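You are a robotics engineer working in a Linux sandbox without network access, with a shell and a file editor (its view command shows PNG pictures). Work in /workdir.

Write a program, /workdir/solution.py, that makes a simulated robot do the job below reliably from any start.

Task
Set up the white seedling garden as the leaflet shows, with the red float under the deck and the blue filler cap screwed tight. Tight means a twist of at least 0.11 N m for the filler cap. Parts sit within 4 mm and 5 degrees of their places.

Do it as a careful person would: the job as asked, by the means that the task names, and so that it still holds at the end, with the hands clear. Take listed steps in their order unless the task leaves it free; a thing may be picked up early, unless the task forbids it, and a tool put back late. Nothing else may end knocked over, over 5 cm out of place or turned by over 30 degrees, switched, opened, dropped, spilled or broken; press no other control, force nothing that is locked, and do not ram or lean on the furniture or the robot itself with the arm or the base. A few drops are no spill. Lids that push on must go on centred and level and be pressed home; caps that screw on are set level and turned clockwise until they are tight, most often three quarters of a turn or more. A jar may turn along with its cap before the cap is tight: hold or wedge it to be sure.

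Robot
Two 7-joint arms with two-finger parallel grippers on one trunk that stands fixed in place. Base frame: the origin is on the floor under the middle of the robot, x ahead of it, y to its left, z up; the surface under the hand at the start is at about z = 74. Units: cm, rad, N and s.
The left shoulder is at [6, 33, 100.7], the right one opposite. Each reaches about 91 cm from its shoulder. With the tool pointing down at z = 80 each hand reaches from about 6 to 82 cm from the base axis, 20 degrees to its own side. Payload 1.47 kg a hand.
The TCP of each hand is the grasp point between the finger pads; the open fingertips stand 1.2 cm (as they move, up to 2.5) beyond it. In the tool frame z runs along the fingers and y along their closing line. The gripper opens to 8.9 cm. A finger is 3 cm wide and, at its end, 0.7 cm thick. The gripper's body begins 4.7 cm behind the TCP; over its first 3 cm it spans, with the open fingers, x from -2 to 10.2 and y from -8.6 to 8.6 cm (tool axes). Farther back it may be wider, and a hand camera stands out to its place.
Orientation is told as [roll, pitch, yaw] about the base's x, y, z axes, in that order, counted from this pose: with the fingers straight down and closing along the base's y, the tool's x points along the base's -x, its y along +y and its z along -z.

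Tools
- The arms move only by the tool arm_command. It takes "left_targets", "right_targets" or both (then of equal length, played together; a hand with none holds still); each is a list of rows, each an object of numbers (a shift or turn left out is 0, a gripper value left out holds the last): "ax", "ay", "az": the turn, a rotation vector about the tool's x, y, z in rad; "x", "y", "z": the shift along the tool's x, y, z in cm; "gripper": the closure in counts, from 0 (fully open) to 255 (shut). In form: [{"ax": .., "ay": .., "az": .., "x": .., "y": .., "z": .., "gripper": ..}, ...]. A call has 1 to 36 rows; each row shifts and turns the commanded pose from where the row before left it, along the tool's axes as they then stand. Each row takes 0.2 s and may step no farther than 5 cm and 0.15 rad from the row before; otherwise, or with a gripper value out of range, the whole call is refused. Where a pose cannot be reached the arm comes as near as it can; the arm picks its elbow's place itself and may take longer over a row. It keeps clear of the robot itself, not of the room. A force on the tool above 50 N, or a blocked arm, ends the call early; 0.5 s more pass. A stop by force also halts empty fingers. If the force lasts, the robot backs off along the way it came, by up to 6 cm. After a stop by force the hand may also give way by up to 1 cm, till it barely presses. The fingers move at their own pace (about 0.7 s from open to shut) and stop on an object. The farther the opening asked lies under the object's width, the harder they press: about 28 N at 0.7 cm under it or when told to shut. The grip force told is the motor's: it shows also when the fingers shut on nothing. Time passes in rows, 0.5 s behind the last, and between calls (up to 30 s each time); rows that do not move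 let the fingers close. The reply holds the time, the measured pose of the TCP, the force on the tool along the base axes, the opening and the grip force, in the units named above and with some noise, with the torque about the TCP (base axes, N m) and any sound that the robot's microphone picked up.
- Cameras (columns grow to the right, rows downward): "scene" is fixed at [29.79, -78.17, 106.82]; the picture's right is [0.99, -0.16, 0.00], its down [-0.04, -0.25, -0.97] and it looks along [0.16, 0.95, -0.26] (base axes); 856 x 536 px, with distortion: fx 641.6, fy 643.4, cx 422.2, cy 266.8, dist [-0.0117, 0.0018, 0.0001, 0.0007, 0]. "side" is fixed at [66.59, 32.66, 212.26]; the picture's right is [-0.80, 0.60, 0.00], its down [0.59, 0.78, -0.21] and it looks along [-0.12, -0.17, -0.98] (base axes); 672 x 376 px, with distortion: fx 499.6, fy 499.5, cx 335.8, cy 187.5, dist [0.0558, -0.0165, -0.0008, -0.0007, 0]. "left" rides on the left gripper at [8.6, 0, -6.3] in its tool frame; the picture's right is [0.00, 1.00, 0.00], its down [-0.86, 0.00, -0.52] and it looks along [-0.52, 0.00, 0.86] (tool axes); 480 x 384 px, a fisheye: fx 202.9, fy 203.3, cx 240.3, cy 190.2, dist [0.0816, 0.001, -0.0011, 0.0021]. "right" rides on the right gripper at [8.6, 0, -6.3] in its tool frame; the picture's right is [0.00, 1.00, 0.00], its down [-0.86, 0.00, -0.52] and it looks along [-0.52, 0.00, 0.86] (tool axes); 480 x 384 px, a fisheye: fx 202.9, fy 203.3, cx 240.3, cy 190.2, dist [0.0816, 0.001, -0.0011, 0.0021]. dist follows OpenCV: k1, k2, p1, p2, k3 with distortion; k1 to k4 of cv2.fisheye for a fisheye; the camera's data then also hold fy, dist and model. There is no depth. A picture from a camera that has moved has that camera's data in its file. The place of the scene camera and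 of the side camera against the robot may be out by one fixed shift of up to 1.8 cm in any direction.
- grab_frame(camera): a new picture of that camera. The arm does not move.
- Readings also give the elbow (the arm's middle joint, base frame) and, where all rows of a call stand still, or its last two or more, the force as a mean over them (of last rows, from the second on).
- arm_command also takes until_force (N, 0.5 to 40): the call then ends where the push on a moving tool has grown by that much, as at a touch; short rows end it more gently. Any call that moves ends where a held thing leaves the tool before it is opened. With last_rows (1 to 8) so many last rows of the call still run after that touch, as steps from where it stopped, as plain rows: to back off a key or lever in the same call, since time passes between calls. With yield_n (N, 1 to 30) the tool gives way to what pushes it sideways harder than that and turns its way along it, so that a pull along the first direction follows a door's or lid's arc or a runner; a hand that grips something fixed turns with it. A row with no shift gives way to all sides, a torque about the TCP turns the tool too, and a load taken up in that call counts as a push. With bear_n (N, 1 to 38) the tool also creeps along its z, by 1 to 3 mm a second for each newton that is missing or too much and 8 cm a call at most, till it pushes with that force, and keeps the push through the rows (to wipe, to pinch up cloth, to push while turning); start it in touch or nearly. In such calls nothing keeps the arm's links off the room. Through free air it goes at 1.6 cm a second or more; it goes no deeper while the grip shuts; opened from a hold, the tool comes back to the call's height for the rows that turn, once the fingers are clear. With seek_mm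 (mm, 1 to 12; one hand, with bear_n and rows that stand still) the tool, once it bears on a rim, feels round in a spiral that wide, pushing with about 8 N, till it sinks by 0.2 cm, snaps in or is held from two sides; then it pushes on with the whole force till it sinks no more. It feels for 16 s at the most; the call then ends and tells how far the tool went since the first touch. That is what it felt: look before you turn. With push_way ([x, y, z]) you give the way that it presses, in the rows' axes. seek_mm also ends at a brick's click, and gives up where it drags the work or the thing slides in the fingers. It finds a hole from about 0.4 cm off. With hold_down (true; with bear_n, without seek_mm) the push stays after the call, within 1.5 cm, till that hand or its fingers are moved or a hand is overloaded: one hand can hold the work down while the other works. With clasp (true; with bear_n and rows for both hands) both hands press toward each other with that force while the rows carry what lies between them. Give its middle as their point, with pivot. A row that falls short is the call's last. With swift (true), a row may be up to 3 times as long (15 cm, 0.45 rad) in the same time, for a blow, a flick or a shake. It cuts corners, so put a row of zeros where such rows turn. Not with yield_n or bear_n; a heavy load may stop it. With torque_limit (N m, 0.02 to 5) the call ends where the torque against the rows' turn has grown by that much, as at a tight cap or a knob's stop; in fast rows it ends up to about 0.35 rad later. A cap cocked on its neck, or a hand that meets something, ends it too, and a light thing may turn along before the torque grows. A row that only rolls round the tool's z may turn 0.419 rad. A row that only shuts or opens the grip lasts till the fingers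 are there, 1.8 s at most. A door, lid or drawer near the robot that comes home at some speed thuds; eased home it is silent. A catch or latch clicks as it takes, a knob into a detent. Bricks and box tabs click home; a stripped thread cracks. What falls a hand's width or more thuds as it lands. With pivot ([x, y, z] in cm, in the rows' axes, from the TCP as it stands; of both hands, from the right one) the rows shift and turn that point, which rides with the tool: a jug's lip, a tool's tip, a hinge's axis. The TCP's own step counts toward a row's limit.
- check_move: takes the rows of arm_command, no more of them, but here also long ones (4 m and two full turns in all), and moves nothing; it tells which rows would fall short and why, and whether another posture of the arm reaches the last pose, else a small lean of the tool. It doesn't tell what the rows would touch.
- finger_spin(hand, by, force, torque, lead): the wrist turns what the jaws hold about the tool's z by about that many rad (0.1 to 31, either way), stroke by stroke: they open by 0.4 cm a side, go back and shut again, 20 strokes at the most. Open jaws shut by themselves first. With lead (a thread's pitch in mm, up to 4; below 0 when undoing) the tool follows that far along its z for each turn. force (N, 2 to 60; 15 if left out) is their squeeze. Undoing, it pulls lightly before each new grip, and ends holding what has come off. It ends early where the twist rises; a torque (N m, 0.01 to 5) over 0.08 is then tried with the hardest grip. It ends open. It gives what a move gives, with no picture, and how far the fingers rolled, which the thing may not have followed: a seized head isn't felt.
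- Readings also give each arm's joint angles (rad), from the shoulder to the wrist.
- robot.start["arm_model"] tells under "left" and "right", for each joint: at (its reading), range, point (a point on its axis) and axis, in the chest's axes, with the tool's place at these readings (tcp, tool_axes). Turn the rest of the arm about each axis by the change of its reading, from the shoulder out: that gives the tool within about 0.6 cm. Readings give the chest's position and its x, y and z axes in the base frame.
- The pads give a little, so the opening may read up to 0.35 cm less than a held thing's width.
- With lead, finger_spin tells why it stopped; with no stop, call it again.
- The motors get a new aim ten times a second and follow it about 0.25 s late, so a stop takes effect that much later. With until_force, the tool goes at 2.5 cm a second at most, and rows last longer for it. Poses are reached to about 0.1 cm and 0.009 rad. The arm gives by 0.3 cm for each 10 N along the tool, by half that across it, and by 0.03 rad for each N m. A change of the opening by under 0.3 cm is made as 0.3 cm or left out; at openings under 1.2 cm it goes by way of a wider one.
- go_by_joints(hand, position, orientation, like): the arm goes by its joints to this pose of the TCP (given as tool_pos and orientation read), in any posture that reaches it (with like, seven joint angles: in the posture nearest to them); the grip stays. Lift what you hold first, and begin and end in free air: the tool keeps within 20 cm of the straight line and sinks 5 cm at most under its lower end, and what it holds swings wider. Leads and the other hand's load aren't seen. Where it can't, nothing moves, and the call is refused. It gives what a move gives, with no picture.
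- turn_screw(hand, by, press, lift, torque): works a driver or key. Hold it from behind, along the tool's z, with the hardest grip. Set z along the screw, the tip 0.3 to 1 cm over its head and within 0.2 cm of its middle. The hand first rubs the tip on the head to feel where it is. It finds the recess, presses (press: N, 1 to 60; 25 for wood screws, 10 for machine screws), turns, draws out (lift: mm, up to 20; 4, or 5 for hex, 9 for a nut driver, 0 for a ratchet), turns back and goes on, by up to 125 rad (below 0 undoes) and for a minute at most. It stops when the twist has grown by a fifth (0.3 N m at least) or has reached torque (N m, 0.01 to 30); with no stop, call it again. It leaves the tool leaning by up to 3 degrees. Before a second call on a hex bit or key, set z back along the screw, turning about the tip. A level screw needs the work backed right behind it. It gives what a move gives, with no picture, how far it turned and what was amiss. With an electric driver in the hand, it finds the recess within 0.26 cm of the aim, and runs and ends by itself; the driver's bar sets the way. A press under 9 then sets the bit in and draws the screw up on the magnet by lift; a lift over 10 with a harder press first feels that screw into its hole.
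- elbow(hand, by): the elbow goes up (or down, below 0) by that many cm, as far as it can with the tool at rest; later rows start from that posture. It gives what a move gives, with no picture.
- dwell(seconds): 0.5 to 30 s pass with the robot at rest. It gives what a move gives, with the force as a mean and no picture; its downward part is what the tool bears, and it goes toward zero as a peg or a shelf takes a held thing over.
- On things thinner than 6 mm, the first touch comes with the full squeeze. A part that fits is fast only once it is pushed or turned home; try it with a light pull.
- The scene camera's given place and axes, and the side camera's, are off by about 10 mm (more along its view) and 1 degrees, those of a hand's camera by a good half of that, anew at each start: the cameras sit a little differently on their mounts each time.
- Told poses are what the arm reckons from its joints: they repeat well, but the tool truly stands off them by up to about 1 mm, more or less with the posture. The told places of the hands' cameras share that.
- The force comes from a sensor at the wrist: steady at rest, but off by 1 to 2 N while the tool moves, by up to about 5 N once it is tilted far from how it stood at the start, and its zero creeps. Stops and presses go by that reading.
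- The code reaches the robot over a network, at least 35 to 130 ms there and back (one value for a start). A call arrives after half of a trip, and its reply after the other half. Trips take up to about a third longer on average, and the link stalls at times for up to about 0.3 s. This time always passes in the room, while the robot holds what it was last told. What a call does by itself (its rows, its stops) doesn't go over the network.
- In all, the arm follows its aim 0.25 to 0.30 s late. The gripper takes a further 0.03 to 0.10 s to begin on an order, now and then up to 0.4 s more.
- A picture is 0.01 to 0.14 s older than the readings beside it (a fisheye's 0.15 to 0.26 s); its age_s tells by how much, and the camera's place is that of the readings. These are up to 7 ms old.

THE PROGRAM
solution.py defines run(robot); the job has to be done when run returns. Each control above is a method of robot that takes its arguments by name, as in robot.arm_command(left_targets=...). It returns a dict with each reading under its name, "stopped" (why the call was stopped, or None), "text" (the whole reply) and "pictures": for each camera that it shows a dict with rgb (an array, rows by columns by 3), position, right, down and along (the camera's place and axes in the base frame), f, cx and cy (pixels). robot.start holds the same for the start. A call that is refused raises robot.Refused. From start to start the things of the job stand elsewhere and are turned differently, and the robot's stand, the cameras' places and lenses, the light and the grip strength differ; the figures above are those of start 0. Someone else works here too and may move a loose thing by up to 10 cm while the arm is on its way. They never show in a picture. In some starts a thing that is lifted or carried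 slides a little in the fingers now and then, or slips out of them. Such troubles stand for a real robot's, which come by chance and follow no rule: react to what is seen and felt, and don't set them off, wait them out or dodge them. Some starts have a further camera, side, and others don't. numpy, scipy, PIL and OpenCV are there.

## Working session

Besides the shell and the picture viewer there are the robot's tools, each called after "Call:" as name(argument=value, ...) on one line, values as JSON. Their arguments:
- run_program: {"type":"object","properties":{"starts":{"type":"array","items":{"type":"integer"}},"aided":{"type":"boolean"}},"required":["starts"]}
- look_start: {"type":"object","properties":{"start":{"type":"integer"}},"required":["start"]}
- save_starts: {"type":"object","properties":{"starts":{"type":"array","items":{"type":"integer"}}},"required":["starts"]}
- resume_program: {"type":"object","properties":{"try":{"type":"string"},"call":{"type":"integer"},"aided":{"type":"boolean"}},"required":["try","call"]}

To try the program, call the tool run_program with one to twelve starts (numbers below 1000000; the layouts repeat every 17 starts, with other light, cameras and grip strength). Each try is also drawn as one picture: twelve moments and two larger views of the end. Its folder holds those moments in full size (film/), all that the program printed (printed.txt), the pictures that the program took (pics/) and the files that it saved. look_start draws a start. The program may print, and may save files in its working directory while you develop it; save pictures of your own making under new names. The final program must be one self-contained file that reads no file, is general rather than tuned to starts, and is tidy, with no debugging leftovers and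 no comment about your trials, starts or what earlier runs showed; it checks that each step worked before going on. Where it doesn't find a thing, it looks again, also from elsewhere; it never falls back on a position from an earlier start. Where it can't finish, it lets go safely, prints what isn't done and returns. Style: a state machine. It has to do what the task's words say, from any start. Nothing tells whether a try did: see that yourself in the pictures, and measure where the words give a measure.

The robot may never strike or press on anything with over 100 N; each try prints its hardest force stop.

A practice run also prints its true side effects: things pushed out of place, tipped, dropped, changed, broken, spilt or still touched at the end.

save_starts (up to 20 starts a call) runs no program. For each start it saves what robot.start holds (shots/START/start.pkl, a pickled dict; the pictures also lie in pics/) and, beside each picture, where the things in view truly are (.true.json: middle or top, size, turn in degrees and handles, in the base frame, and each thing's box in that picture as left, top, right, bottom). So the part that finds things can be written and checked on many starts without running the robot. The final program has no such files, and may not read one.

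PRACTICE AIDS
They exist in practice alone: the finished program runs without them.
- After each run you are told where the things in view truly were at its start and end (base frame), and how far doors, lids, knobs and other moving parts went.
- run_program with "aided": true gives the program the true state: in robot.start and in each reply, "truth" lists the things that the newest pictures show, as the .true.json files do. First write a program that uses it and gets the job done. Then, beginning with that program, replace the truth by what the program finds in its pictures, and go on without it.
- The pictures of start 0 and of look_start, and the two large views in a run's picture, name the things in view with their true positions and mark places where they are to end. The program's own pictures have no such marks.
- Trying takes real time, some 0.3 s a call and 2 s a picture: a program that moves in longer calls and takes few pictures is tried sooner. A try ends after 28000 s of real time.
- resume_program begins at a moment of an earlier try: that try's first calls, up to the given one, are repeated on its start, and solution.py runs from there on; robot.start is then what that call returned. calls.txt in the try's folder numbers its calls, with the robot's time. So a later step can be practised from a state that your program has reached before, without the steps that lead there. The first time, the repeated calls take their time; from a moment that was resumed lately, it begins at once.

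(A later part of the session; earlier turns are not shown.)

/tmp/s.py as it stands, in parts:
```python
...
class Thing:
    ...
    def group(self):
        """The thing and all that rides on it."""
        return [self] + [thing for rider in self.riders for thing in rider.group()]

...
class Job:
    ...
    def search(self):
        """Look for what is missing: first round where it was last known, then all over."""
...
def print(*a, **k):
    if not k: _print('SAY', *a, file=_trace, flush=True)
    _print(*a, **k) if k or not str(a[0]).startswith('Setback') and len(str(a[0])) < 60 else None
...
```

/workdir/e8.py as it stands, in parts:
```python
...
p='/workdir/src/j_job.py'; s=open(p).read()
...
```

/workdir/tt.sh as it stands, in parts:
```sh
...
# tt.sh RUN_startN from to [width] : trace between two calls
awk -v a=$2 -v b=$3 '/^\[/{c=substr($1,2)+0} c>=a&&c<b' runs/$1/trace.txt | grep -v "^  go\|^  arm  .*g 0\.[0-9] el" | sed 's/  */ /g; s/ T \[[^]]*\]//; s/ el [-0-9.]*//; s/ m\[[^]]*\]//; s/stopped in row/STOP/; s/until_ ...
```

```bash
cd /workdir; awk '/SEARCH/{exit} {print}' runs/064_start314/trace.txt | sed 's/  */ /g; s/ el [-0-9.]*//; s/ m\[[^]]*\]//' | cut -c1-150; echo; sed -n '/    def miss/,$p' src/h_room.py; for s in 285 288; do awk '/APPROACH.*filler cap/{p=1} p{print} /TIGHTEN/{if(p) c=1} c&&n++>9{exit}' runs/055_start$s/trace.txt | grep -A30 AIM | grep -v "^  go" | sed 's/  */ /g; s/ el [-0-9.]*//; s/ m\[[^]]*\]//' | cut -c1-150; done
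```

```text
[150] SEAT t=229
 arm {'until_force': 4.0} [65.67,-19.22,84.42] F [0.4,0.3,0.1] T [-0.01,0.08,0.0] w 3.52 g 27.2 2.8s stopped in row 11d): the force on the tool change
 arm {'bear_n': 7,'seek_mm': 4} [65.73,-20.08,84.31] F [2.8,5.2,5.0] T [-0.06,0.14,-0.01] w 3.52 g 27.6 17.4s 
 ! [('the right tool went since the first touch', [-0.02, -0.88, -0.1])]
 arm [65.58,-20.2,84.31] F [3.0,4.2,2.1] T [-0.04,0.14,-0.1] w 3.52 g 27.5 0.9s 
 arm [65.5,-20.45,84.8] F [0.1,2.3,-2.7] T [-0.06,-0.04,-0.09] w 3.52 g 27.4 1.2s 
 arm [65.59,-20.33,84.33] F [-0.8,-0.7,-1.3] T [-0.05,0.05,0.01] w 3.52 g 27.8 1.1s 
HOOKED True tare -0.4
[156] TIGHTEN t=255 off [ 1.12 -0.04 1.2 0. 0.24 -136.51]
 arm [65.6,-20.33,84.31] F [-1.2,-2.7,0.2] T [-0.06,0.1,0.0] w 3.52 g 27.7 0.8s 
 arm [65.61,-20.21,84.31] F [0.1,0.2,-0.5] T [-0.03,0.02,0.02] w 4.32 g 0.0 1.1s 
 arm [65.5,-19.45,83.9] F [-1.7,-3.5,0.7] T [-0.07,0.01,0.02] w 4.4 g 2.0 0.8s 
 arm [65.76,-18.88,83.88] F [1.5,-2.5,-1.0] T [-0.14,0.02,-0.07] w 4.32 g 0.1 5.1s 
 arm [65.56,-19.18,83.9] F [0.3,0.4,-0.8] T [-0.06,0.03,0.01] w 4.32 g 0.0 1.7s 
 arm [65.57,-19.06,83.93] F [0.2,0.3,-0.5] T [-0.03,0.03,0.01] w 0.0 g 21.9 2.0s 
 arm [65.57,-19.05,83.9] F [0.5,0.2,-0.5] T [-0.03,0.07,0.0] w 4.29 g 0.1 1.3s 
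 arm [65.54,-18.98,90.9] F [0.0,0.4,-0.7] T [-0.05,0.0,0.01] w 4.29 g 0.0 1.4s 
SAY Setback: the cap doesn't get tight
[165] RECOVER t=270
[165] CHOOSE t=270

    def miss(self, thing, *haunts):
        """Take a thing out of the room, and note the frames at which it may yet be."""
        thing.mount(None)
        self.things = [other for other in self.things if other not in thing.group()]
        self.missing[thing] = haunts or [thing.frame]

    def take_stock(self, views):
        """Miss the loose parts that the views should show and don't."""
        for thing in self.things:
            if thing.kind.grips and not thing.base:
                match = fit(thing, views, self.scenery([thing]), standing(0.2), pose(thing.middle))
                if match.count > 60 and match.share < FAINT:
                    self.miss(thing)

    def find(self, thing, views, area, rest=STANDING, yaws=None, tries=5):
        """Matches at the places where a thing like this one seems to rest, the likeliest first."""
        others, believed, found = self.scenery(thing.group()), thing.frame, []
        doubt = 0.5 if thing.kind.places == ROUND else 1.0
        turns = thing.kind.places < ROUND or rest[2, 2] ** 2 < 0.9
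        spread = np.array([doubt, doubt, 0, 0, 0, 0.08 * turns])
        for thing.frame, score in spot(thing, views, others, rest, area, yaws):
            if tries and self.is_free(thing, -0.05):
                match, tries = fit(thing, views, others, spread, pose(thing.middle)), tries - 1
                if match.share > FOUND and match.hits > 20:
                    found.append((match.share * score ** 0.3, match))
        thing.frame = believed
        return [match for _, match in sorted(found, key=lambda pair: -pair[0])]

    def add(self, make, views, count=1, area=None, **options):
        """Find so many things of a sort standing on the table; tells those that weren't found."""
        wanted = [make() for _ in range(count)]
        area = self.top + (2, -2) if area is None else area
        for match in self.find(make(), views, area, tries=6 + 2 * count, **options):
            if wanted:
                wanted[0].frame = match.frame
                if self.is_free(wanted[0], 0.2):
                    self.things += wanted.pop(0).group()
        return wanted

    def pin_down(self, thing, views):
        """Measure how a thing lies about where it is thought to be; tells whether it is there."""
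        kind, others = thing.kind, self.scenery(thing.group())
        hull = Hull(kind, views, others, thing.middle) if kind.pinches else None
        starts = [thing.frame, *hull.guesses(12)] if hull else [thing.frame]
        free = fit_from(starts, thing, views, others, loose(kind, 0.4))
        centre, rests = carry(inverse(thing.frame), thing.middle), []
        for thing.frame in thing.frame, free.frame:
            floor = min((floor for floor, _ in self.floors()), key=lambda floor: abs(floor - thing.floor))
            for lean in {0, *kind.leans}:
                step = 0.52 if 0 < lean < INVERTED else 7 if kind.places == ROUND else np.pi
                for yaw in yaw_of(thing.frame) + np.arange(0, 6, step):
                    frame = upright(0, 0, 0, yaw) @ resting(kind, lean, floor)
                    rests.append(pose((*(thing.middle - carry(frame, centre))[:2], 0)) @ frame)
        level = fit_from(rests, thing, views, others, np.array([0.6, 0.6, 0, 0, 0, 0.13]), pose(thing.middle))
        match = free if free.weight > level.weight + 0.08 * level.count else level
        roll = np.arctan2(-match.frame[2, 1], -match.frame[2, 0]) * (match is free)
        thing.frame = match.frame @ upright(0, 0, 0, likest_turn(kind, roll))
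        return match.share > kind.least.found + (0 if not hull or hull.admits(thing) else 0.22)

    def guesses(self, thing, views):
        """Frames at which the views suggest a missing thing, the likeliest first.

        It may be where it was last known, rest on a floor, or lie propped on something.
        """
        kind, others, propped = thing.kind, self.scenery(thing.group()), []
        starts = [[frame, raised(frame, 1.2)] for frame in self.missing[thing]]
        for height in PROPS if kind in (DECK, BAR) else ():
            starts += [[frame @ nudge((0, 0, 0, *tip, 0)) for tip in TIPS] for frame, _
                       in spot(thing, views, others, raised(STANDING, height), self.top)[:3]]
        matches = [fit_from(frames, thing, views, others, loose(kind, 0.6)) for frames in starts]
        for (floor, area), lean in product(self.floors(), {0, *kind.leans}):
            rest = resting(kind, lean, floor)
            matches += self.find(thing, views, area, rest, tries=25)
            propped += spot(thing, views, others, raised(rest, PROPS[0]), area)[:3] if kind.pinches else []
        guesses = [(match.weight, match.frame) for match in matches if match.share > FOUND]
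        guesses += [(20 * score, frame) for frame, score in propped if score > 0.3]
        return [frame for _, frame in sorted(guesses, key=lambda pair: -pair[0])]

    def refind(self, thing, views, tried):
        """Look for a missing thing in the views, and make sure of it from close by.

        tried lists the points at which it has been looked for in vain.
        """
        most = len(tried) + 2
        for thing.frame in self.guesses(thing, views):
            untried = all(norm(thing.middle - point) > 3 for point in tried)
            if len(tried) < most and untried and self.is_free(thing, -0.65):
                tried.append(thing.middle)
                close = self.look(thing.middle, 42 if thing.riders else 22)
                there = self.pin_down(thing, close + views[-3:])
                stayed = any(norm((thing.frame - frame)[:3, 3]) < 2 for frame in self.missing[thing])
                if there and (stayed or self.is_free(thing, -0.3)):
                    del self.missing[thing]
                    thing.false_alarms += stayed
                    self.things += thing.group()
                    return
[149] AIM t=225
 pic 37
 fit cap 0.88 31 d [-0.12 0.03 -0.11 -0.03 -0.22 -0. ]
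 fit tank 0.86 204 d [0.01 0.06 0. 0. 0. 0.06]
 arm {'until_force': 4.0} [74.63,-9.98,86.36] F [0.1,0.2,-0.1] T [-0.03,0.02,0.01] w 3.56 g 28.0 1.7s 
 pic 38
 fit cap 0.87 56 d [-0.13 0.03 -0.11 -0.03 -0.25 -0. ]
 fit tank 0.80 373 d [ 0.01 -0.01 0. 0. 0. -0.06]
 arm {'until_force': 4.0} [74.64,-9.99,86.36] F [0.1,0.3,-0.1] T [-0.04,0.02,0.02] w 3.56 g 27.9 1.0s 
[155] SEAT t=230
 arm {'until_force': 4.0} [74.66,-9.97,85.67] F [0.1,0.2,0.4] T [-0.03,0.01,0.01] w 3.56 g 27.8 1.7s stopped in row 6 ): the force on the tool changed
 arm {'bear_n': 7,'seek_mm': 4} [74.3,-10.21,84.73] F [3.7,0.3,6.1] T [0.01,-0.13,-0.02] w 3.56 g 28.1 17.9s 
 ! [('the right tool went since the first touch', [-0.39, -0.27, -0.04])]
 arm [74.12,-10.23,84.76] F [3.4,0.4,2.5] T [0.01,-0.06,-0.01] w 3.56 g 28.2 0.8s 
[158] TIGHTEN t=250 off [ 0.24 -0.5 0.71 0.73 0.26 -30.07]
 arm {'torque_limit': 0.15,'bear_n': 6} [74.21,-9.35,84.66] F [-1.8,-5.6,6.7] T [-0.12,-0.02,-0.04] w 3.56 g 27.9 4.4s 
 arm [74.19,-9.2,84.7] F [0.5,-3.4,0.8] T [-0.04,-0.08,-0.06] w 3.56 g 28.0 0.8s 
 arm [74.1,-8.78,84.68] F [0.2,0.2,0.0] T [-0.03,0.02,-0.03] w 4.37 g 0.0 1.0s 
 arm [74.36,-9.44,84.27] F [0.1,0.1,0.0] T [-0.01,0.0,-0.02] w 4.37 g 0.1 0.9s 
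 arm [74.9,-10.2,84.21] F [0.1,0.2,-0.3] T [-0.02,0.02,0.03] w 4.37 g 0.1 3.8s 
 arm [74.91,-10.17,84.26] F [0.0,0.2,0.0] T [-0.03,0.0,0.02] w 4.37 g 0.0 0.8s 
 arm [74.89,-10.18,84.28] F [0.2,0.1,0.1] T [-0.03,0.03,0.02] w 3.52 g 28.2 1.2s 
 arm {'torque_limit': 0.15,'bear_n': 6} [74.36,-9.1,84.16] F [-1.0,2.8,5.9] T [-0.18,0.17,-0.02] w 3.52 g 27.9 5.8s 
 arm [74.34,-9.1,84.16] F [1.1,3.5,1.3] T [-0.13,0.0,-0.02] w 3.52 g 27.9 0.9s 
 arm [74.34,-9.39,84.01] F [0.1,0.5,0.0] T [-0.07,0.01,-0.04] w 4.32 g 0.0 1.0s 
[145] AIM t=217
 pic 37
 fit cap 0.72 24 d [-0.06 0.06 -0.04 -0.05 -0.07 -0. ]
 best cap 0.79 26 d [-0.19 0.05 0.25 -0.05 -4.45 -0.01] lean 0.07
 fit tank 0.83 254 d [-0. -0.01 -0. 0. 0. -0.03]
 arm {'until_force': 4.0} [62.47,-24.57,86.13] F [-0.3,0.0,-0.2] T [0.01,-0.04,-0.01] w 3.53 g 27.9 2.5s 
 pic 38
 fit cap 0.86 54 d [-0.1 0.1 -0.03 -0.09 -0.12 -0. ]
 fit tank 0.76 460 d [ 0. -0. 0. 0. 0. -0.01]
 arm {'until_force': 4.0} [62.45,-24.57,86.11] F [-0.2,0.1,-0.4] T [-0.01,-0.02,0.0] w 3.53 g 27.9 1.3s 
[151] SEAT t=223
 arm {'until_force': 4.0} [62.56,-24.55,85.31] F [0.1,0.3,0.1] T [-0.04,-0.01,-0.01] w 3.53 g 27.6 2.0s stopped in row 7 ): the force on the tool chan
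 arm {'bear_n': 7,'seek_mm': 4} [62.16,-25.6,84.44] F [5.0,1.7,5.2] T [-0.04,0.01,-0.18] w 3.53 g 27.8 13.0s 
 ! [('the right tool went since the first touch', [-0.4, -1.0, -0.03])]
 arm [62.09,-25.62,84.44] F [4.8,0.8,1.5] T [-0.06,-0.02,-0.25] w 3.53 g 27.6 0.8s 
[154] TIGHTEN t=239 off [ 1.04 -0.24 0.68 0.02 0.52 -135.38]
 arm [61.97,-25.64,84.43] F [4.4,1.2,0.4] T [-0.07,-0.03,-0.31] w 3.53 g 27.8 0.9s 
 arm [61.97,-25.65,84.41] F [0.1,0.3,-0.2] T [-0.05,0.03,-0.02] w 4.3 g 0.1 1.4s 
 arm [62.07,-24.68,83.83] F [-0.5,-1.9,-0.1] T [-0.05,0.09,0.0] w 4.38 g 1.3 1.0s 
 arm [62.59,-24.31,83.77] F [0.4,0.5,-0.5] T [-0.04,-0.01,-0.02] w 4.3 g 0.8 5.0s 
 arm [62.43,-24.48,83.97] F [1.9,2.1,-1.0] T [-0.05,0.07,0.0] w 4.38 g 1.3 0.8s 
 arm [62.46,-24.5,84.1] F [0.9,2.5,1.9] T [0.07,-0.03,0.01] w 3.57 g 27.4 1.0s 
 arm {'torque_limit': 0.15,'bear_n': 6} [62.26,-24.53,83.93] F [1.1,5.4,4.8] T [-0.12,0.17,0.02] w 3.57 g 27.9 6.9s 
 arm [62.18,-24.62,83.94] F [1.9,4.5,1.3] T [-0.11,0.14,-0.01] w 3.57 g 28.1 0.8s 
 arm [62.18,-24.63,83.93] F [0.2,0.1,-0.3] T [-0.01,0.06,-0.01] w 4.38 g 0.0 1.4s 
 arm [62.3,-24.78,83.81] F [0.0,0.6,-0.5] T [-0.08,0.01,-0.01] w 4.38 g 0.0 0.8s 
```

```bash
cd /workdir && python3 - <<'E'
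import glob, re
n = {}
for f in sorted(glob.glob('runs/05[01458]_*/trace.txt') + glob.glob('runs/04[4-9]_*/trace.txt')):
    L = open(f).read().split('\n'); step = ''
    for i, l in enumerate(L):
        if 'APPROACH' in l: step = re.sub(r'.*t=\d+ (.*?) \[.*', r'\1', l)
        if '] SEAT' in l: n[step.split()[0]] = n.get(step.split()[0], 0) + 1
        if 'seek_mm' in l:
            z = lambda s: float(re.search(r'\} \[[-\d.]+,[-\d.]+,([\d.]+)', s).group(1))
            prev = next(p for p in L[i-1::-1] if 'until_force' in p)
            nxt = next(p for p in L[i:] if p.startswith('[') or p.startswith('SAY'))
            went = re.search(r"touch', (\[.*?\])", L[i+1])
            print(f[5:17], step[:22].ljust(22), f'sank {z(prev)-z(l):.2f}', 'went', went and went.group(1), re.search(r'([\d.]+s)', l).group(1), re.sub(' +', ' ', nxt)[:48])
print(n)
E
```

```text
044_start197 dome at the cap's end  sank 1.00 went [0.02, 0.09, -0.98] 4.4s [480] RELEASE t=699 off [ -0.03 0.06 -0.01 -0.27
044_start197 dome in the middle     sank 0.69 went [-0.28, -0.05, -0.67] 4.9s [622] RELEASE t=946 off [ -0.02 -0.19 -0.08 0.19
044_start197 dome at the float's en sank 0.63 went [0.02, -0.09, -0.05] 17.6s [654] RELEASE t=1000 off [ 0.09 0.06 -0.06 0.4 -
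044_start199 filler cap             sank 0.95 went [-0.2, -0.16, -0.95] 4.8s [155] TIGHTEN t=239 off [ 0.12 -0.15 0.44 -0.35 
044_start199 dome at the cap's end  sank 0.71 went [-0.39, 0.07, -0.05] 17.9s [432] RELEASE t=659 off [ -0.07 -0.37 -0.08 1.08
044_start199 dome in the middle     sank 0.65 went [-0.24, 0.0, -0.65] 4.3s [464] RELEASE t=703 off [ 0.05 -0.19 0.31 -0.42 
044_start199 dome at the float's en sank 0.93 went [-0.32, -0.1, -0.93] 4.9s [496] RELEASE t=746 off [ 0.1 -0.27 -0.03 0.34 -
044_start200 dome at the cap's end  sank 0.72 went [-0.2, 0.26, -0.03] 17.9s [450] RELEASE t=706 off [ -0.19 -0.09 -0.09 0.37
044_start200 dome in the middle     sank 0.93 went [0.08, -0.06, -0.7] 2.9s [481] RELEASE t=747 off [ 0.08 0.14 -0.04 -0.24 
044_start201 dome at the cap's end  sank 0.74 went [0.22, 0.32, -0.03] 17.7s [442] RELEASE t=655 off [ -0.3 0.24 -0.12 0.3 0.
044_start201 dome in the middle     sank 0.98 went [-0.22, 0.12, -0.05] 17.7s [474] RELEASE t=710 off [ -0.11 -0.17 -0.14 0.43
044_start201 dome at the float's en sank 0.97 went [-0.28, -0.2, -0.97] 4.6s [505] RELEASE t=748 off [ 0.26 -0.16 -0.09 0.42 
044_start202 dome at the cap's end  sank 0.65 went [-0.05, 0.15, -0.65] 3.1s [696] RELEASE t=927 off [ -0.11 -0.03 -0.03 0.36
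044_start202 dome in the middle     sank 0.73 went [-0.18, 0.02, -0.18] 17.6s [728] RELEASE t=985 off [ 0.01 -0.23 -0.18 0.36 
044_start203 filler cap             sank 0.95 went [-0.77, -0.63, -0.11] 12.9s [154] TIGHTEN t=252 off [ 0.61 -0.85 0.59 -0.07 
044_start203 dome in the middle     sank 0.98 went [0.0, 0.2, -0.98] 3.8s [549] RELEASE t=798 off [ -0.13 0.05 -0.11 0.49 
044_start203 dome at the float's en sank 0.63 went [0.09, 0.01, -0.63] 3.7s [581] RELEASE t=845 off [ -0.08 0.18 -0.02 -0.01
044_start204 dome at the float's en sank 0.67 went [-0.29, 0.16, -0.66] 4.6s [427] RELEASE t=602 off [ 0.08 0.2 -0.04 -0.06 -
044_start204 dome in the middle     sank 0.65 went [-0.93, 0.09, -0.01] 12.2s [458] RELEASE t=649 off [ 0.02 0.84 -0.09 -0.61 
044_start206 filler cap             sank 0.81 went [-0.11, -0.95, -0.03] 10.4s [190] TIGHTEN t=302 off [ 0.96 -0.05 0.66 0.07 0
044_start206 dome at the cap's end  sank 1.01 went [0.18, 0.33, -0.99] 5.6s [474] RELEASE t=718 off [ -0.28 0.2 -0.13 0.18 0
044_start206 dome in the middle     sank 1.01 went [-0.01, 0.22, -1.0] 4.3s [505] RELEASE t=760 off [ -0.11 0.09 -0.05 0.61 
044_start206 dome at the float's en sank 1.01 went [0.02, -0.1, -0.68] 3.9s [534] RELEASE t=798 off [ 0.1 -0.02 -0.05 -0.47 
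044_start210 dome at the cap's end  sank 0.94 went [0.04, -0.07, -0.96] 4.1s [445] RELEASE t=660 off [ 0.09 0.07 -0.02 -0.18 
044_start210 dome in the middle     sank 0.52 went [-0.61, 0.1, -0.01] 17.6s [476] RELEASE t=716 off [ -0.21 -0.53 0.07 0.94 
044_start210 dome at the float's en sank 0.94 went [-0.24, 0.14, -0.9] 5.0s [507] RELEASE t=757 off [ -0.02 -0.13 0.02 1.44 
044_start224 dome at the cap's end  sank 0.95 went [0.05, 0.05, -0.94] 3.8s [478] RELEASE t=716 off [ -0.01 0.16 -0.03 -0.05
044_start224 dome at the float's en sank 0.86 went [-0.5, -0.03, -0.08] 17.8s [542] RELEASE t=814 off [ 0.09 -0.44 -0.08 0.02 
045_start214 post at the float's en sank 3.44 went [0.09, -0.02, -0.1] 19.4s [308] RELEASE t=473 off [ -0.01 0.23 -0.11 0.31 
046_start225 dome at the cap's end  sank 0.54 went [-0.46, -0.25, -0.01] 17.6s [428] RELEASE t=632 off [ 0.24 -0.49 0.03 -0.05 
046_start225 dome at the float's en sank 0.63 went [-0.66, -0.08, 0.0] 17.7s [492] RELEASE t=729 off [ -0.11 -0.69 -0.07 0.13
046_start227 dome at the cap's end  sank 0.70 went [-0.28, -0.07, -0.66] 4.4s [473] RELEASE t=748 off [ 0.07 -0.19 -0.1 -0.02 
046_start227 dome at the float's en sank 0.70 went [-0.15, 0.13, -0.03] 17.9s [535] RELEASE t=848 off [ -0.15 -0.13 -0.12 0.57
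046_start227 post at the float's en sank 3.42 went [0.01, 0.07, -0.09] 19.5s [696] RELEASE t=1083 off [ -0.15 0.18 -0.03 0.54
046_start228 dome in the middle     sank 0.67 went [-0.49, 0.16, -0.03] 17.6s [458] RELEASE t=676 off [ -0.3 -0.46 -0.07 -0.2 
046_start228 dome at the float's en sank 0.95 went [-0.11, 0.29, -0.96] 5.9s [489] RELEASE t=718 off [ -0.19 -0.02 -0.07 -0.1
046_start229 filler cap             sank 0.95 went [-0.26, -0.73, -0.07] 17.9s [154] TIGHTEN t=246 off [ 0.81 -0.45 0.6 0.36 -0
046_start229 dome at the cap's end  sank 0.94 went [-0.24, -0.02, -0.95] 5.1s [444] RELEASE t=650 off [ 0.05 -0.19 -0.06 0.34 
046_start229 dome in the middle     sank 0.68 went [0.03, -0.01, -0.67] 4.3s [478] RELEASE t=698 off [ 0.11 0.14 -0.07 0.2 -0
046_start229 dome at the float's en sank 0.71 went [-0.13, -0.13, -0.05] 17.7s [510] RELEASE t=752 off [ 0.28 -0.14 -0.1 0.28 0
046_start230 dome at the cap's end  sank 0.92 went [0.19, 0.28, -0.9] 5.2s [440] RELEASE t=619 off [ -0.22 0.23 0.11 0.13 -
046_start230 dome in the middle     sank 1.00 went [0.19, 0.3, -0.98] 5.5s [471] RELEASE t=660 off [ -0.2 0.23 -0.04 0.31 -
046_start230 post at the cap's end  sank 3.44 went [0.06, 0.01, -0.09] 19.2s [681] RELEASE t=926 off [ -0.02 0.06 -0.04 0.32 
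046_start231 dome at the cap's end  sank 0.74 went [-0.07, 0.05, -0.71] 2.9s [436] RELEASE t=624 off [ 0.03 0.05 -0.02 0.12 0
046_start231 dome at the float's en sank 0.60 went [0.13, 0.19, -0.61] 4.2s [499] RELEASE t=707 off [ -0.1 0.19 0. 0.16 -0.0
046_start232 dome at the cap's end  sank 0.73 went [-0.04, 0.16, -0.03] 17.6s [476] RELEASE t=744 off [ -0.12 0.02 -0.07 0.66 
046_start232 dome in the middle     sank 0.66 went [0.02, -0.09, -0.01] 17.7s [509] RELEASE t=802 off [ 0.11 -0.15 0.01 -0.3 0
046_start232 dome at the float's en sank 0.69 went [-0.19, 0.01, -0.66] 4.5s [541] RELEASE t=844 off [ -0. -0.1 -0.04 0.2 0.0
046_start233 dome at the cap's end  sank 0.69 went [0.56, 0.68, -0.01] 15.0s [454] RELEASE t=698 off [ -0.57 0.76 -0.06 -0.03
046_start233 dome at the float's en sank 0.91 went [0.16, 0.15, -0.91] 4.0s [518] RELEASE t=784 off [ -0.1 0.19 -0.02 0.21 0
046_start234 dome at the cap's end  sank 0.98 went [0.06, 0.44, -0.99] 5.8s [452] RELEASE t=652 off [ -0.29 0.18 -0.05 0.76 
046_start234 dome in the middle     sank 0.73 went [-0.28, 0.43, 0.0] 17.8s [483] RELEASE t=705 off [ -0.4 -0.25 -0.07 0.5 0
046_start235 filler cap             sank 0.79 went [0.0, -0.01, -0.76] 4.2s [154] TIGHTEN t=230 off [ -0.03 0.02 0.81 0.4 0.
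046_start236 dome in the middle     sank 0.64 went [-0.38, -0.05, -0.03] 17.7s [692] RELEASE t=948 off [ 0.01 -0.34 -0.09 0.49 
046_start236 dome at the float's en sank 0.55 went [-0.26, 0.35, -0.01] 17.6s [722] RELEASE t=1003 off [ -0.29 -0.25 -0.06 0.3
047_start244 filler cap             sank 0.91 went [-0.01, 0.08, -0.91] 3.8s [153] TIGHTEN t=232 off [ -0.07 0.02 0.65 -0.26 
048_start238 filler cap             sank 0.91 went [-0.53, 0.05, -0.9] 7.9s [172] TIGHTEN t=270 off [ 0. 0.42 0.65 -0.08 -0.
049_start207 dome at the cap's end  sank 0.62 went [-0.44, 0.37, -0.04] 17.6s [479] RELEASE t=724 off [ -0.25 -0.54 -0.08 0.18
049_start207 dome in the middle     sank 0.73 went [0.04, -0.03, -0.67] 2.4s [513] RELEASE t=768 off [ 0.07 0.09 -0.12 0.16 -
049_start207 dome at the float's en sank 0.59 went [-0.23, -0.06, -0.02] 17.6s [544] RELEASE t=820 off [ 0.12 -0.19 -0.05 -0.35
049_start71/ dome at the cap's end  sank 1.02 went [-0.08, 0.13, -0.05] 18.2s [449] RELEASE t=692 off [ -0.18 -0.09 -0.1 0.45 
050_start207 dome at the cap's end  sank 0.95 went [0.33, 0.07, -0.94] 6.7s [570] RELEASE t=941 off [ 0.01 0.36 -0.08 0.7 -0
050_start207 dome in the middle     sank 0.58 went [-0.08, 0.06, -0.01] 17.6s [603] RELEASE t=999 off [ -0.01 -0.02 -0.12 0.47
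051_start256 dome at the cap's end  sank 0.96 went [0.01, -0.01, -0.98] 3.9s [475] RELEASE t=729 off [ 0.16 0.08 -0.03 0.98 -
051_start257 dome at the cap's end  sank 0.68 went [-0.36, 0.22, -0.01] 17.8s [461] RELEASE t=698 off [ -0.24 -0.28 -0. 1.35 0
051_start257 dome in the middle     sank 0.77 went [-0.36, -0.01, 0.01] 17.8s [492] RELEASE t=755 off [ 0.09 -0.28 -0.03 0.47 
051_start257 dome at the float's en sank 0.67 went [-0.38, 0.33, -0.02] 17.8s [521] RELEASE t=804 off [ -0.38 -0.32 -0.09 0.55
051_start257 post at the float's en sank 3.62 went [0.03, 0.03, -0.08] 19.3s [663] RELEASE t=991 off [ -0.19 0.22 0.06 0.2 0.
051_start258 dome at the cap's end  sank 0.57 went [-0.91, -0.04, -0.04] 14.7s [775] RELEASE t=1340 off [ 0.14 -0.9 0.04 0.36 -
051_start258 dome at the float's en sank 0.98 went [-0.81, 0.27, -0.01] 18.0s [839] RELEASE t=1444 off [ -0.16 -0.8 -0.08 0.31
051_start259 dome in the middle     sank 0.71 went [-0.02, 0.14, -0.67] 3.6s [490] RELEASE t=753 off [ -0.09 0.11 -0.08 -0.19
051_start259 dome at the float's en sank 0.72 went [-0.36, 0.32, -0.02] 17.7s [521] RELEASE t=811 off [ -0.48 -0.31 -0.04 -0.5
051_start260 dome at the cap's end  sank 0.98 went [-0.14, 0.13, -0.69] 3.5s [451] RELEASE t=646 off [ -0.06 -0.04 -0.1 0.56 
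051_start260 dome in the middle     sank 0.72 went [-0.2, 0.13, -0.05] 17.8s [483] RELEASE t=700 off [ -0.18 -0.11 -0.12 0.52
051_start260 dome at the float's en sank 0.97 went [-0.51, -0.04, -0.03] 17.9s [539] RELEASE t=816 off [ 0.09 -0.35 -0.05 0.36 
051_start261 dome at the cap's end  sank 0.63 went [-0.2, -0.18, -0.02] 18.0s [446] RELEASE t=656 off [ 0.12 -0.16 -0.02 0.43 
051_start261 dome in the middle     sank 0.96 went [-0.33, 0.04, -0.97] 4.9s [477] RELEASE t=698 off [ -0.06 -0.27 -0.09 0.89
051_start261 dome at the float's en sank 0.52 went [-0.06, 0.16, -0.05] 17.6s [508] RELEASE t=751 off [ -0.17 -0.08 -0.1 0.12 
051_start262 dome at the cap's end  sank 1.00 went [-0.13, -0.04, -0.1] 17.8s [430] RELEASE t=635 off [ 0.05 -0.16 -0.14 0.48 
051_start262 dome in the middle     sank 0.94 went [-0.01, -0.03, -0.65] 3.3s [462] RELEASE t=676 off [ 0.05 -0.04 -0.04 -0.06
051_start262 dome at the float's en sank 0.74 went [-0.15, 0.24, -0.09] 17.6s [493] RELEASE t=733 off [ -0.17 -0.14 -0.16 -0.1
051_start263 dome at the cap's end  sank 0.91 went [-0.04, 0.03, -0.82] 3.0s [462] RELEASE t=672 off [ 0.07 0.09 -0.06 0.42 0
051_start263 dome in the middle     sank 0.49 went [-0.48, 0.12, 0.04] 8.5s [496] RELEASE t=720 off [ 0.06 -0.2 0.2 1.35 1.0
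051_start263 dome at the float's en sank 0.62 went [0.0, 0.21, -0.65] 3.6s [528] RELEASE t=763 off [ -0.14 0.05 -0.08 0.27 
051_start264 dome at the cap's end  sank 0.64 went [0.0, -0.01, -0.6] 2.5s [482] RELEASE t=723 off [ 0.03 0.06 -0.06 -0.19 
051_start264 dome in the middle     sank 0.69 went [0.17, 0.03, -0.68] 4.6s [513] RELEASE t=765 off [ -0.02 0.26 -0.1 0.14 0
051_start264 dome at the float's en sank 0.69 went [-0.55, 0.02, -0.02] 17.7s [543] RELEASE t=817 off [ -0.07 -0.48 -0.12 0.33
051_start265 dome at the cap's end  sank 0.74 went [0.0, -0.03, -0.68] 2.5s [458] RELEASE t=685 off [ 0.12 0.07 -0.06 0.45 0
051_start265 dome in the middle     sank 0.61 went [0.1, 0.12, -0.01] 17.7s [490] RELEASE t=742 off [ -0.11 0.2 -0.01 0.34 -
051_start265 dome at the float's en sank 0.90 went [0.06, 0.31, -0.89] 5.3s [521] RELEASE t=784 off [ -0.19 0.15 -0.01 0.35 
051_start266 dome at the cap's end  sank 0.76 went [-0.07, 0.05, -0.04] 17.8s [471] RELEASE t=714 off [ -0.06 -0.09 -0.15 0.6 
051_start266 dome in the middle     sank 0.69 went [-0.12, 0.27, 0.0] 17.6s [504] RELEASE t=772 off [ -0.25 -0.04 -0.04 0.39
051_start267 dome in the middle     sank 1.01 went [0.16, 0.28, -0.99] 6.4s [488] RELEASE t=737 off [ -0.04 0.27 -0.09 1.12 
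051_start267 dome at the float's en sank 0.67 went [-0.02, -0.01, -0.67] 2.7s [520] RELEASE t=777 off [ 0.03 0.02 -0.09 0.25 -
054_start268 dome at the cap's end  sank 0.66 went [-0.23, 0.14, 0.0] 17.8s [444] RELEASE t=679 off [ -0.11 -0.16 -0.01 0.72
054_start268 dome in the middle     sank 0.94 went [-0.34, 0.2, -0.07] 17.8s [475] RELEASE t=735 off [ -0.18 -0.33 -0.06 0.37
054_start268 dome at the float's en sank 0.65 went [-0.2, 0.2, 0.01] 17.8s [506] RELEASE t=790 off [ -0.2 -0.23 -0.06 0.29 
054_start269 dome at the cap's end  sank 0.57 went [-0.6, 0.19, -0.01] 17.8s [465] RELEASE t=694 off [ -0. -0.44 -0.05 1.45 0
054_start269 dome in the middle     sank 0.56 went [-0.26, 0.14, -0.01] 17.8s [497] RELEASE t=750 off [ -0.08 -0.24 -0.08 0.49
054_start270 dome at the cap's end  sank 0.99 went [0.0, 0.11, -1.0] 4.5s [456] RELEASE t=686 off [-0.06 0.15 -0.1 0.56 -0
054_start270 dome in the middle     sank 0.66 went [0.09, 0.03, -0.03] 17.8s [488] RELEASE t=743 off [ -0.06 0.11 -0.1 0.61 0
054_start271 dome at the cap's end  sank 0.68 went [-0.4, 0.12, -0.01] 17.9s [485] RELEASE t=753 off [ -0.01 -0.31 -0.07 1. 0
054_start271 dome at the float's en sank 1.00 went [-0.19, 0.24, -0.99] 6.3s [548] RELEASE t=842 off [ -0.18 -0.13 -0.03 0.31
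054_start272 filler cap             sank 0.87 went [-0.1, 0.02, -0.88] 3.8s [157] TIGHTEN t=223 off [ 0.04 0.08 0.7 0.13 0.2
054_start272 dome at the float's en sank 0.99 went [0.31, 0.3, -0.98] 6.5s [458] RELEASE t=658 off [ 0.27 -0.29 -0.05 0.52 
054_start272 dome at the cap's end  sank 0.65 went [-0.03, -0.26, -0.09] 17.8s [520] RELEASE t=749 off [ -0.27 0.16 -0.1 -0.1 0
054_start273 dome at the cap's end  sank 0.69 went [-0.29, 0.36, -0.05] 17.9s [486] RELEASE t=732 off [ -0.31 -0.22 -0.09 0.58
054_start273 dome in the middle     sank 0.66 went [0.13, 0.25, 0.0] 17.6s [518] RELEASE t=789 off [-0.15 -0.01 -0.05 -0.01
054_start273 dome at the float's en sank 0.94 went [0.09, 0.09, -0.94] 4.0s [549] RELEASE t=830 off [-0.04 0.13 -0.04 0.23 0
054_start276 dome at the cap's end  sank 0.57 went [-0.19, -0.11, -0.63] 4.5s [431] RELEASE t=629 off [ 0.14 -0.14 -0.05 -0. 0
054_start276 dome at the float's en sank 0.64 went [0.11, -0.04, -0.05] 17.8s [495] RELEASE t=729 off [ 0. 0.14 -0.09 0.47 -0.
054_start277 dome at the cap's end  sank 0.75 went [-0.66, -0.12, -0.02] 18.0s [452] RELEASE t=695 off [ 0.1 -0.66 -0.08 0.19 0
054_start277 dome in the middle     sank 0.58 went [-0.46, 0.19, -0.06] 17.7s [604] RELEASE t=974 off [ -0.16 -0.35 -0.05 1.08
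054_start277 dome at the float's en sank 0.58 went [0.02, 0.14, -0.61] 4.1s [635] RELEASE t=1016 off [ -0.07 0.14 -0.04 0.48
054_start278 dome at the cap's end  sank 0.90 went [-0.01, 0.0, -0.71] 3.0s [493] RELEASE t=770 off [ 0.03 0.05 -0.06 0.11 0
054_start278 dome in the middle     sank 0.59 went [-0.48, 0.05, -0.01] 17.6s [524] RELEASE t=828 off [ -0.16 -0.59 -0.09 0.46
054_start278 dome at the float's en sank 0.76 went [0.07, 0.09, -0.09] 17.8s [555] RELEASE t=886 off [ -0.16 -0.08 -0.14 0.35
054_start278 lamp bar               sank 0.02 went [0.04, 0.09, 0.0] 17.3s [820] EXAMINE t=1288
054_start279 dome at the cap's end  sank 0.94 went [0.27, 0.4, -0.92] 6.9s [462] RELEASE t=706 off [ -0.29 0.33 -0.06 -0.91
054_start279 post at the cap's end  sank 3.49 went [-0.01, 0.01, -0.1] 19.2s [702] RELEASE t=1023 off [ -0. 0.08 -0.07 0.23 -
055_start280 dome at the cap's end  sank 0.74 went [0.01, 0.13, -0.73] 4.3s [535] RELEASE t=795 off [ -0.05 0.16 0.18 0.32 1
055_start280 dome in the middle     sank 0.96 went [0.11, 0.35, -0.96] 5.4s [569] RELEASE t=841 off [ -0.2 0.17 -0.01 1.13 -
055_start280 dome at the float's en sank 1.02 went [0.06, 0.16, -0.99] 4.0s [601] RELEASE t=881 off [ -0.06 0.15 -0.09 0.95 
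055_start281 dome at the cap's end  sank 0.68 went [-0.25, 0.03, -0.04] 17.6s [437] RELEASE t=624 off [ 0.01 -0.31 -0.09 0.33 
055_start281 dome in the middle     sank 0.61 went [0.15, 0.08, -0.01] 17.8s [468] RELEASE t=679 off [ -0.01 0.06 -0.05 -0.2 
055_start282 dome at the cap's end  sank 0.68 went [0.03, 0.27, -0.66] 5.1s [454] RELEASE t=672 off [ -0.2 0.09 0. 0.25 -0.0
055_start282 dome in the middle     sank 0.91 went [-0.37, -0.17, -0.03] 17.8s [486] RELEASE t=729 off [ 0.16 -0.35 -0.09 0.74 
055_start282 dome at the float's en sank 0.93 went [-0.36, -0.11, -0.89] 4.9s [517] RELEASE t=769 off [ 0.11 -0.29 0. 0.06 0.4
055_start283 dome at the cap's end  sank 0.73 went [-0.33, 0.1, -0.04] 18.0s [641] RELEASE t=1043 off [ -0.11 -0.3 -0.14 0.16
055_start283 dome in the middle     sank 0.98 went [-0.48, -0.13, -0.07] 17.8s [674] RELEASE t=1101 off [ 0.18 -0.48 -0.14 -0.0
055_start283 dome at the float's en sank 0.88 went [-0.38, -0.11, -0.02] 17.9s [706] RELEASE t=1157 off [ 0.09 -0.3 -0.03 0.22 
055_start284 dome at the cap's end  sank 0.65 went [0.06, 0.11, -0.03] 17.8s [444] RELEASE t=693 off [ -0.04 0.32 -0.05 0.62 
055_start284 dome in the middle     sank 1.02 went [0.07, 0.28, -1.0] 6.6s [476] RELEASE t=740 off [ -0.17 0.22 -0.1 1.21 0
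055_start284 dome at the float's en sank 0.68 went [-0.05, 0.34, -0.02] 18.1s [508] RELEASE t=796 off [ -0.28 0.03 -0.06 0.39 
055_start285 filler cap             sank 0.94 went [-0.39, -0.27, -0.04] 17.9s [158] TIGHTEN t=250 off [ 0.24 -0.5 0.71 0.73 0.
055_start285 dome at the cap's end  sank 0.73 went [-0.53, -0.06, 0.0] 17.7s [449] RELEASE t=674 off [ 0.03 -0.52 -0.05 0.63 
055_start285 dome in the middle     sank 0.62 went [-0.2, -0.06, -0.62] 4.0s [480] RELEASE t=712 off [ 0.06 -0.13 -0.02 0.2 0
055_start285 dome at the float's en sank 0.71 went [-0.54, 0.33, -0.06] 17.7s [511] RELEASE t=767 off [ -0.32 -0.42 -0.1 0.81 
055_start286 filler cap             sank 0.89 went [0.0, -0.2, -0.87] 4.5s [159] TIGHTEN t=236 off [ 0.19 0.1 0.71 -0.2 -0.
055_start286 dome at the cap's end  sank 0.68 went [-0.04, 0.3, -0.05] 17.7s [512] RELEASE t=812 off [ -0.15 -0.06 -0.1 0.65 
055_start286 dome in the middle     sank 0.97 went [0.26, 0.43, -0.96] 6.6s [575] RELEASE t=912 off [-0.4 0.26 -0.04 -0.24 -
055_start286 dome at the float's en sank 0.89 went [0.1, 0.33, -0.89] 5.3s [606] RELEASE t=953 off [ -0.3 0.13 0. 0.34 0.14
055_start287 dome at the cap's end  sank 0.72 went [-0.02, 0.03, -0.72] 2.6s [461] RELEASE t=710 off [ 0.1 0.14 -0.06 0.42 0.
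055_start287 dome in the middle     sank 0.68 went [-0.19, 0.11, -0.03] 18.1s [493] RELEASE t=771 off [ -0.08 -0.18 -0.11 0.42
055_start288 filler cap             sank 0.87 went [-0.4, -1.0, -0.03] 13.0s [154] TIGHTEN t=239 off [ 1.04 -0.24 0.68 0.02 0
055_start288 dome at the cap's end  sank 1.00 went [0.11, 0.04, -0.99] 4.2s [439] RELEASE t=668 off [ -0.02 0.19 -0.15 0.13 
055_start288 dome in the middle     sank 0.97 went [-0.26, 0.13, -0.97] 5.0s [470] RELEASE t=711 off [ 0. -0.16 -0.1 0.8 0.18
055_start288 dome at the float's en sank 0.69 went [-0.02, -0.49, -0.02] 17.8s [502] RELEASE t=772 off [ 0.38 -0. -0.06 -0. 0.2
055_start289 dome in the middle     sank 0.66 went [-0.27, -0.19, -0.01] 17.9s [462] RELEASE t=685 off [ -0.31 0.37 -0.07 0.06 
055_start290 dome at the float's en sank 0.59 went [-0.21, 0.19, 0.04] 17.6s [526] EXAMINE t=798
055_start290 dome at the float's en sank 0.95 went [0.18, 0.28, -0.94] 5.4s [550] RELEASE t=836 off [-0.09 0.23 -0.03 -0.17 
055_start291 dome at the cap's end  sank 0.66 went [-0.21, -0.08, -0.03] 17.8s [466] RELEASE t=738 off [ 0.07 -0.14 -0.08 0.45 
055_start291 dome in the middle     sank 0.70 went [-0.08, 0.2, -0.69] 3.5s [497] RELEASE t=782 off [ -0.16 0.01 0.11 0.29 0
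055_start291 dome at the float's en sank 1.01 went [-0.31, 0.04, -0.97] 4.8s [526] RELEASE t=821 off [ -0.03 -0.1 -0.08 0.54 
058_start314 dome at the cap's end  sank 0.76 went [-0.09, 0.12, -0.04] 17.8s [434] RELEASE t=656 off [ -0.17 -0.1 -0.1 0.13 0
058_start314 dome in the middle     sank 0.64 went [0.05, 0.18, -0.64] 4.2s [468] RELEASE t=704 off [ -0.14 0.16 -0.05 0.41 
058_start314 dome at the float's en sank 0.73 went [-0.49, 0.09, -0.03] 17.6s [545] RELEASE t=876 off [ -0.15 -0.5 -0.09 0.17 
{'float': 78, 'deck': 83, 'filler': 67, 'net': 183, 'plug': 183, 'dome': 184, 'green': 64, 'purple': 63, 'yellow': 61, 'post': 136, 'lamp': 65}
```

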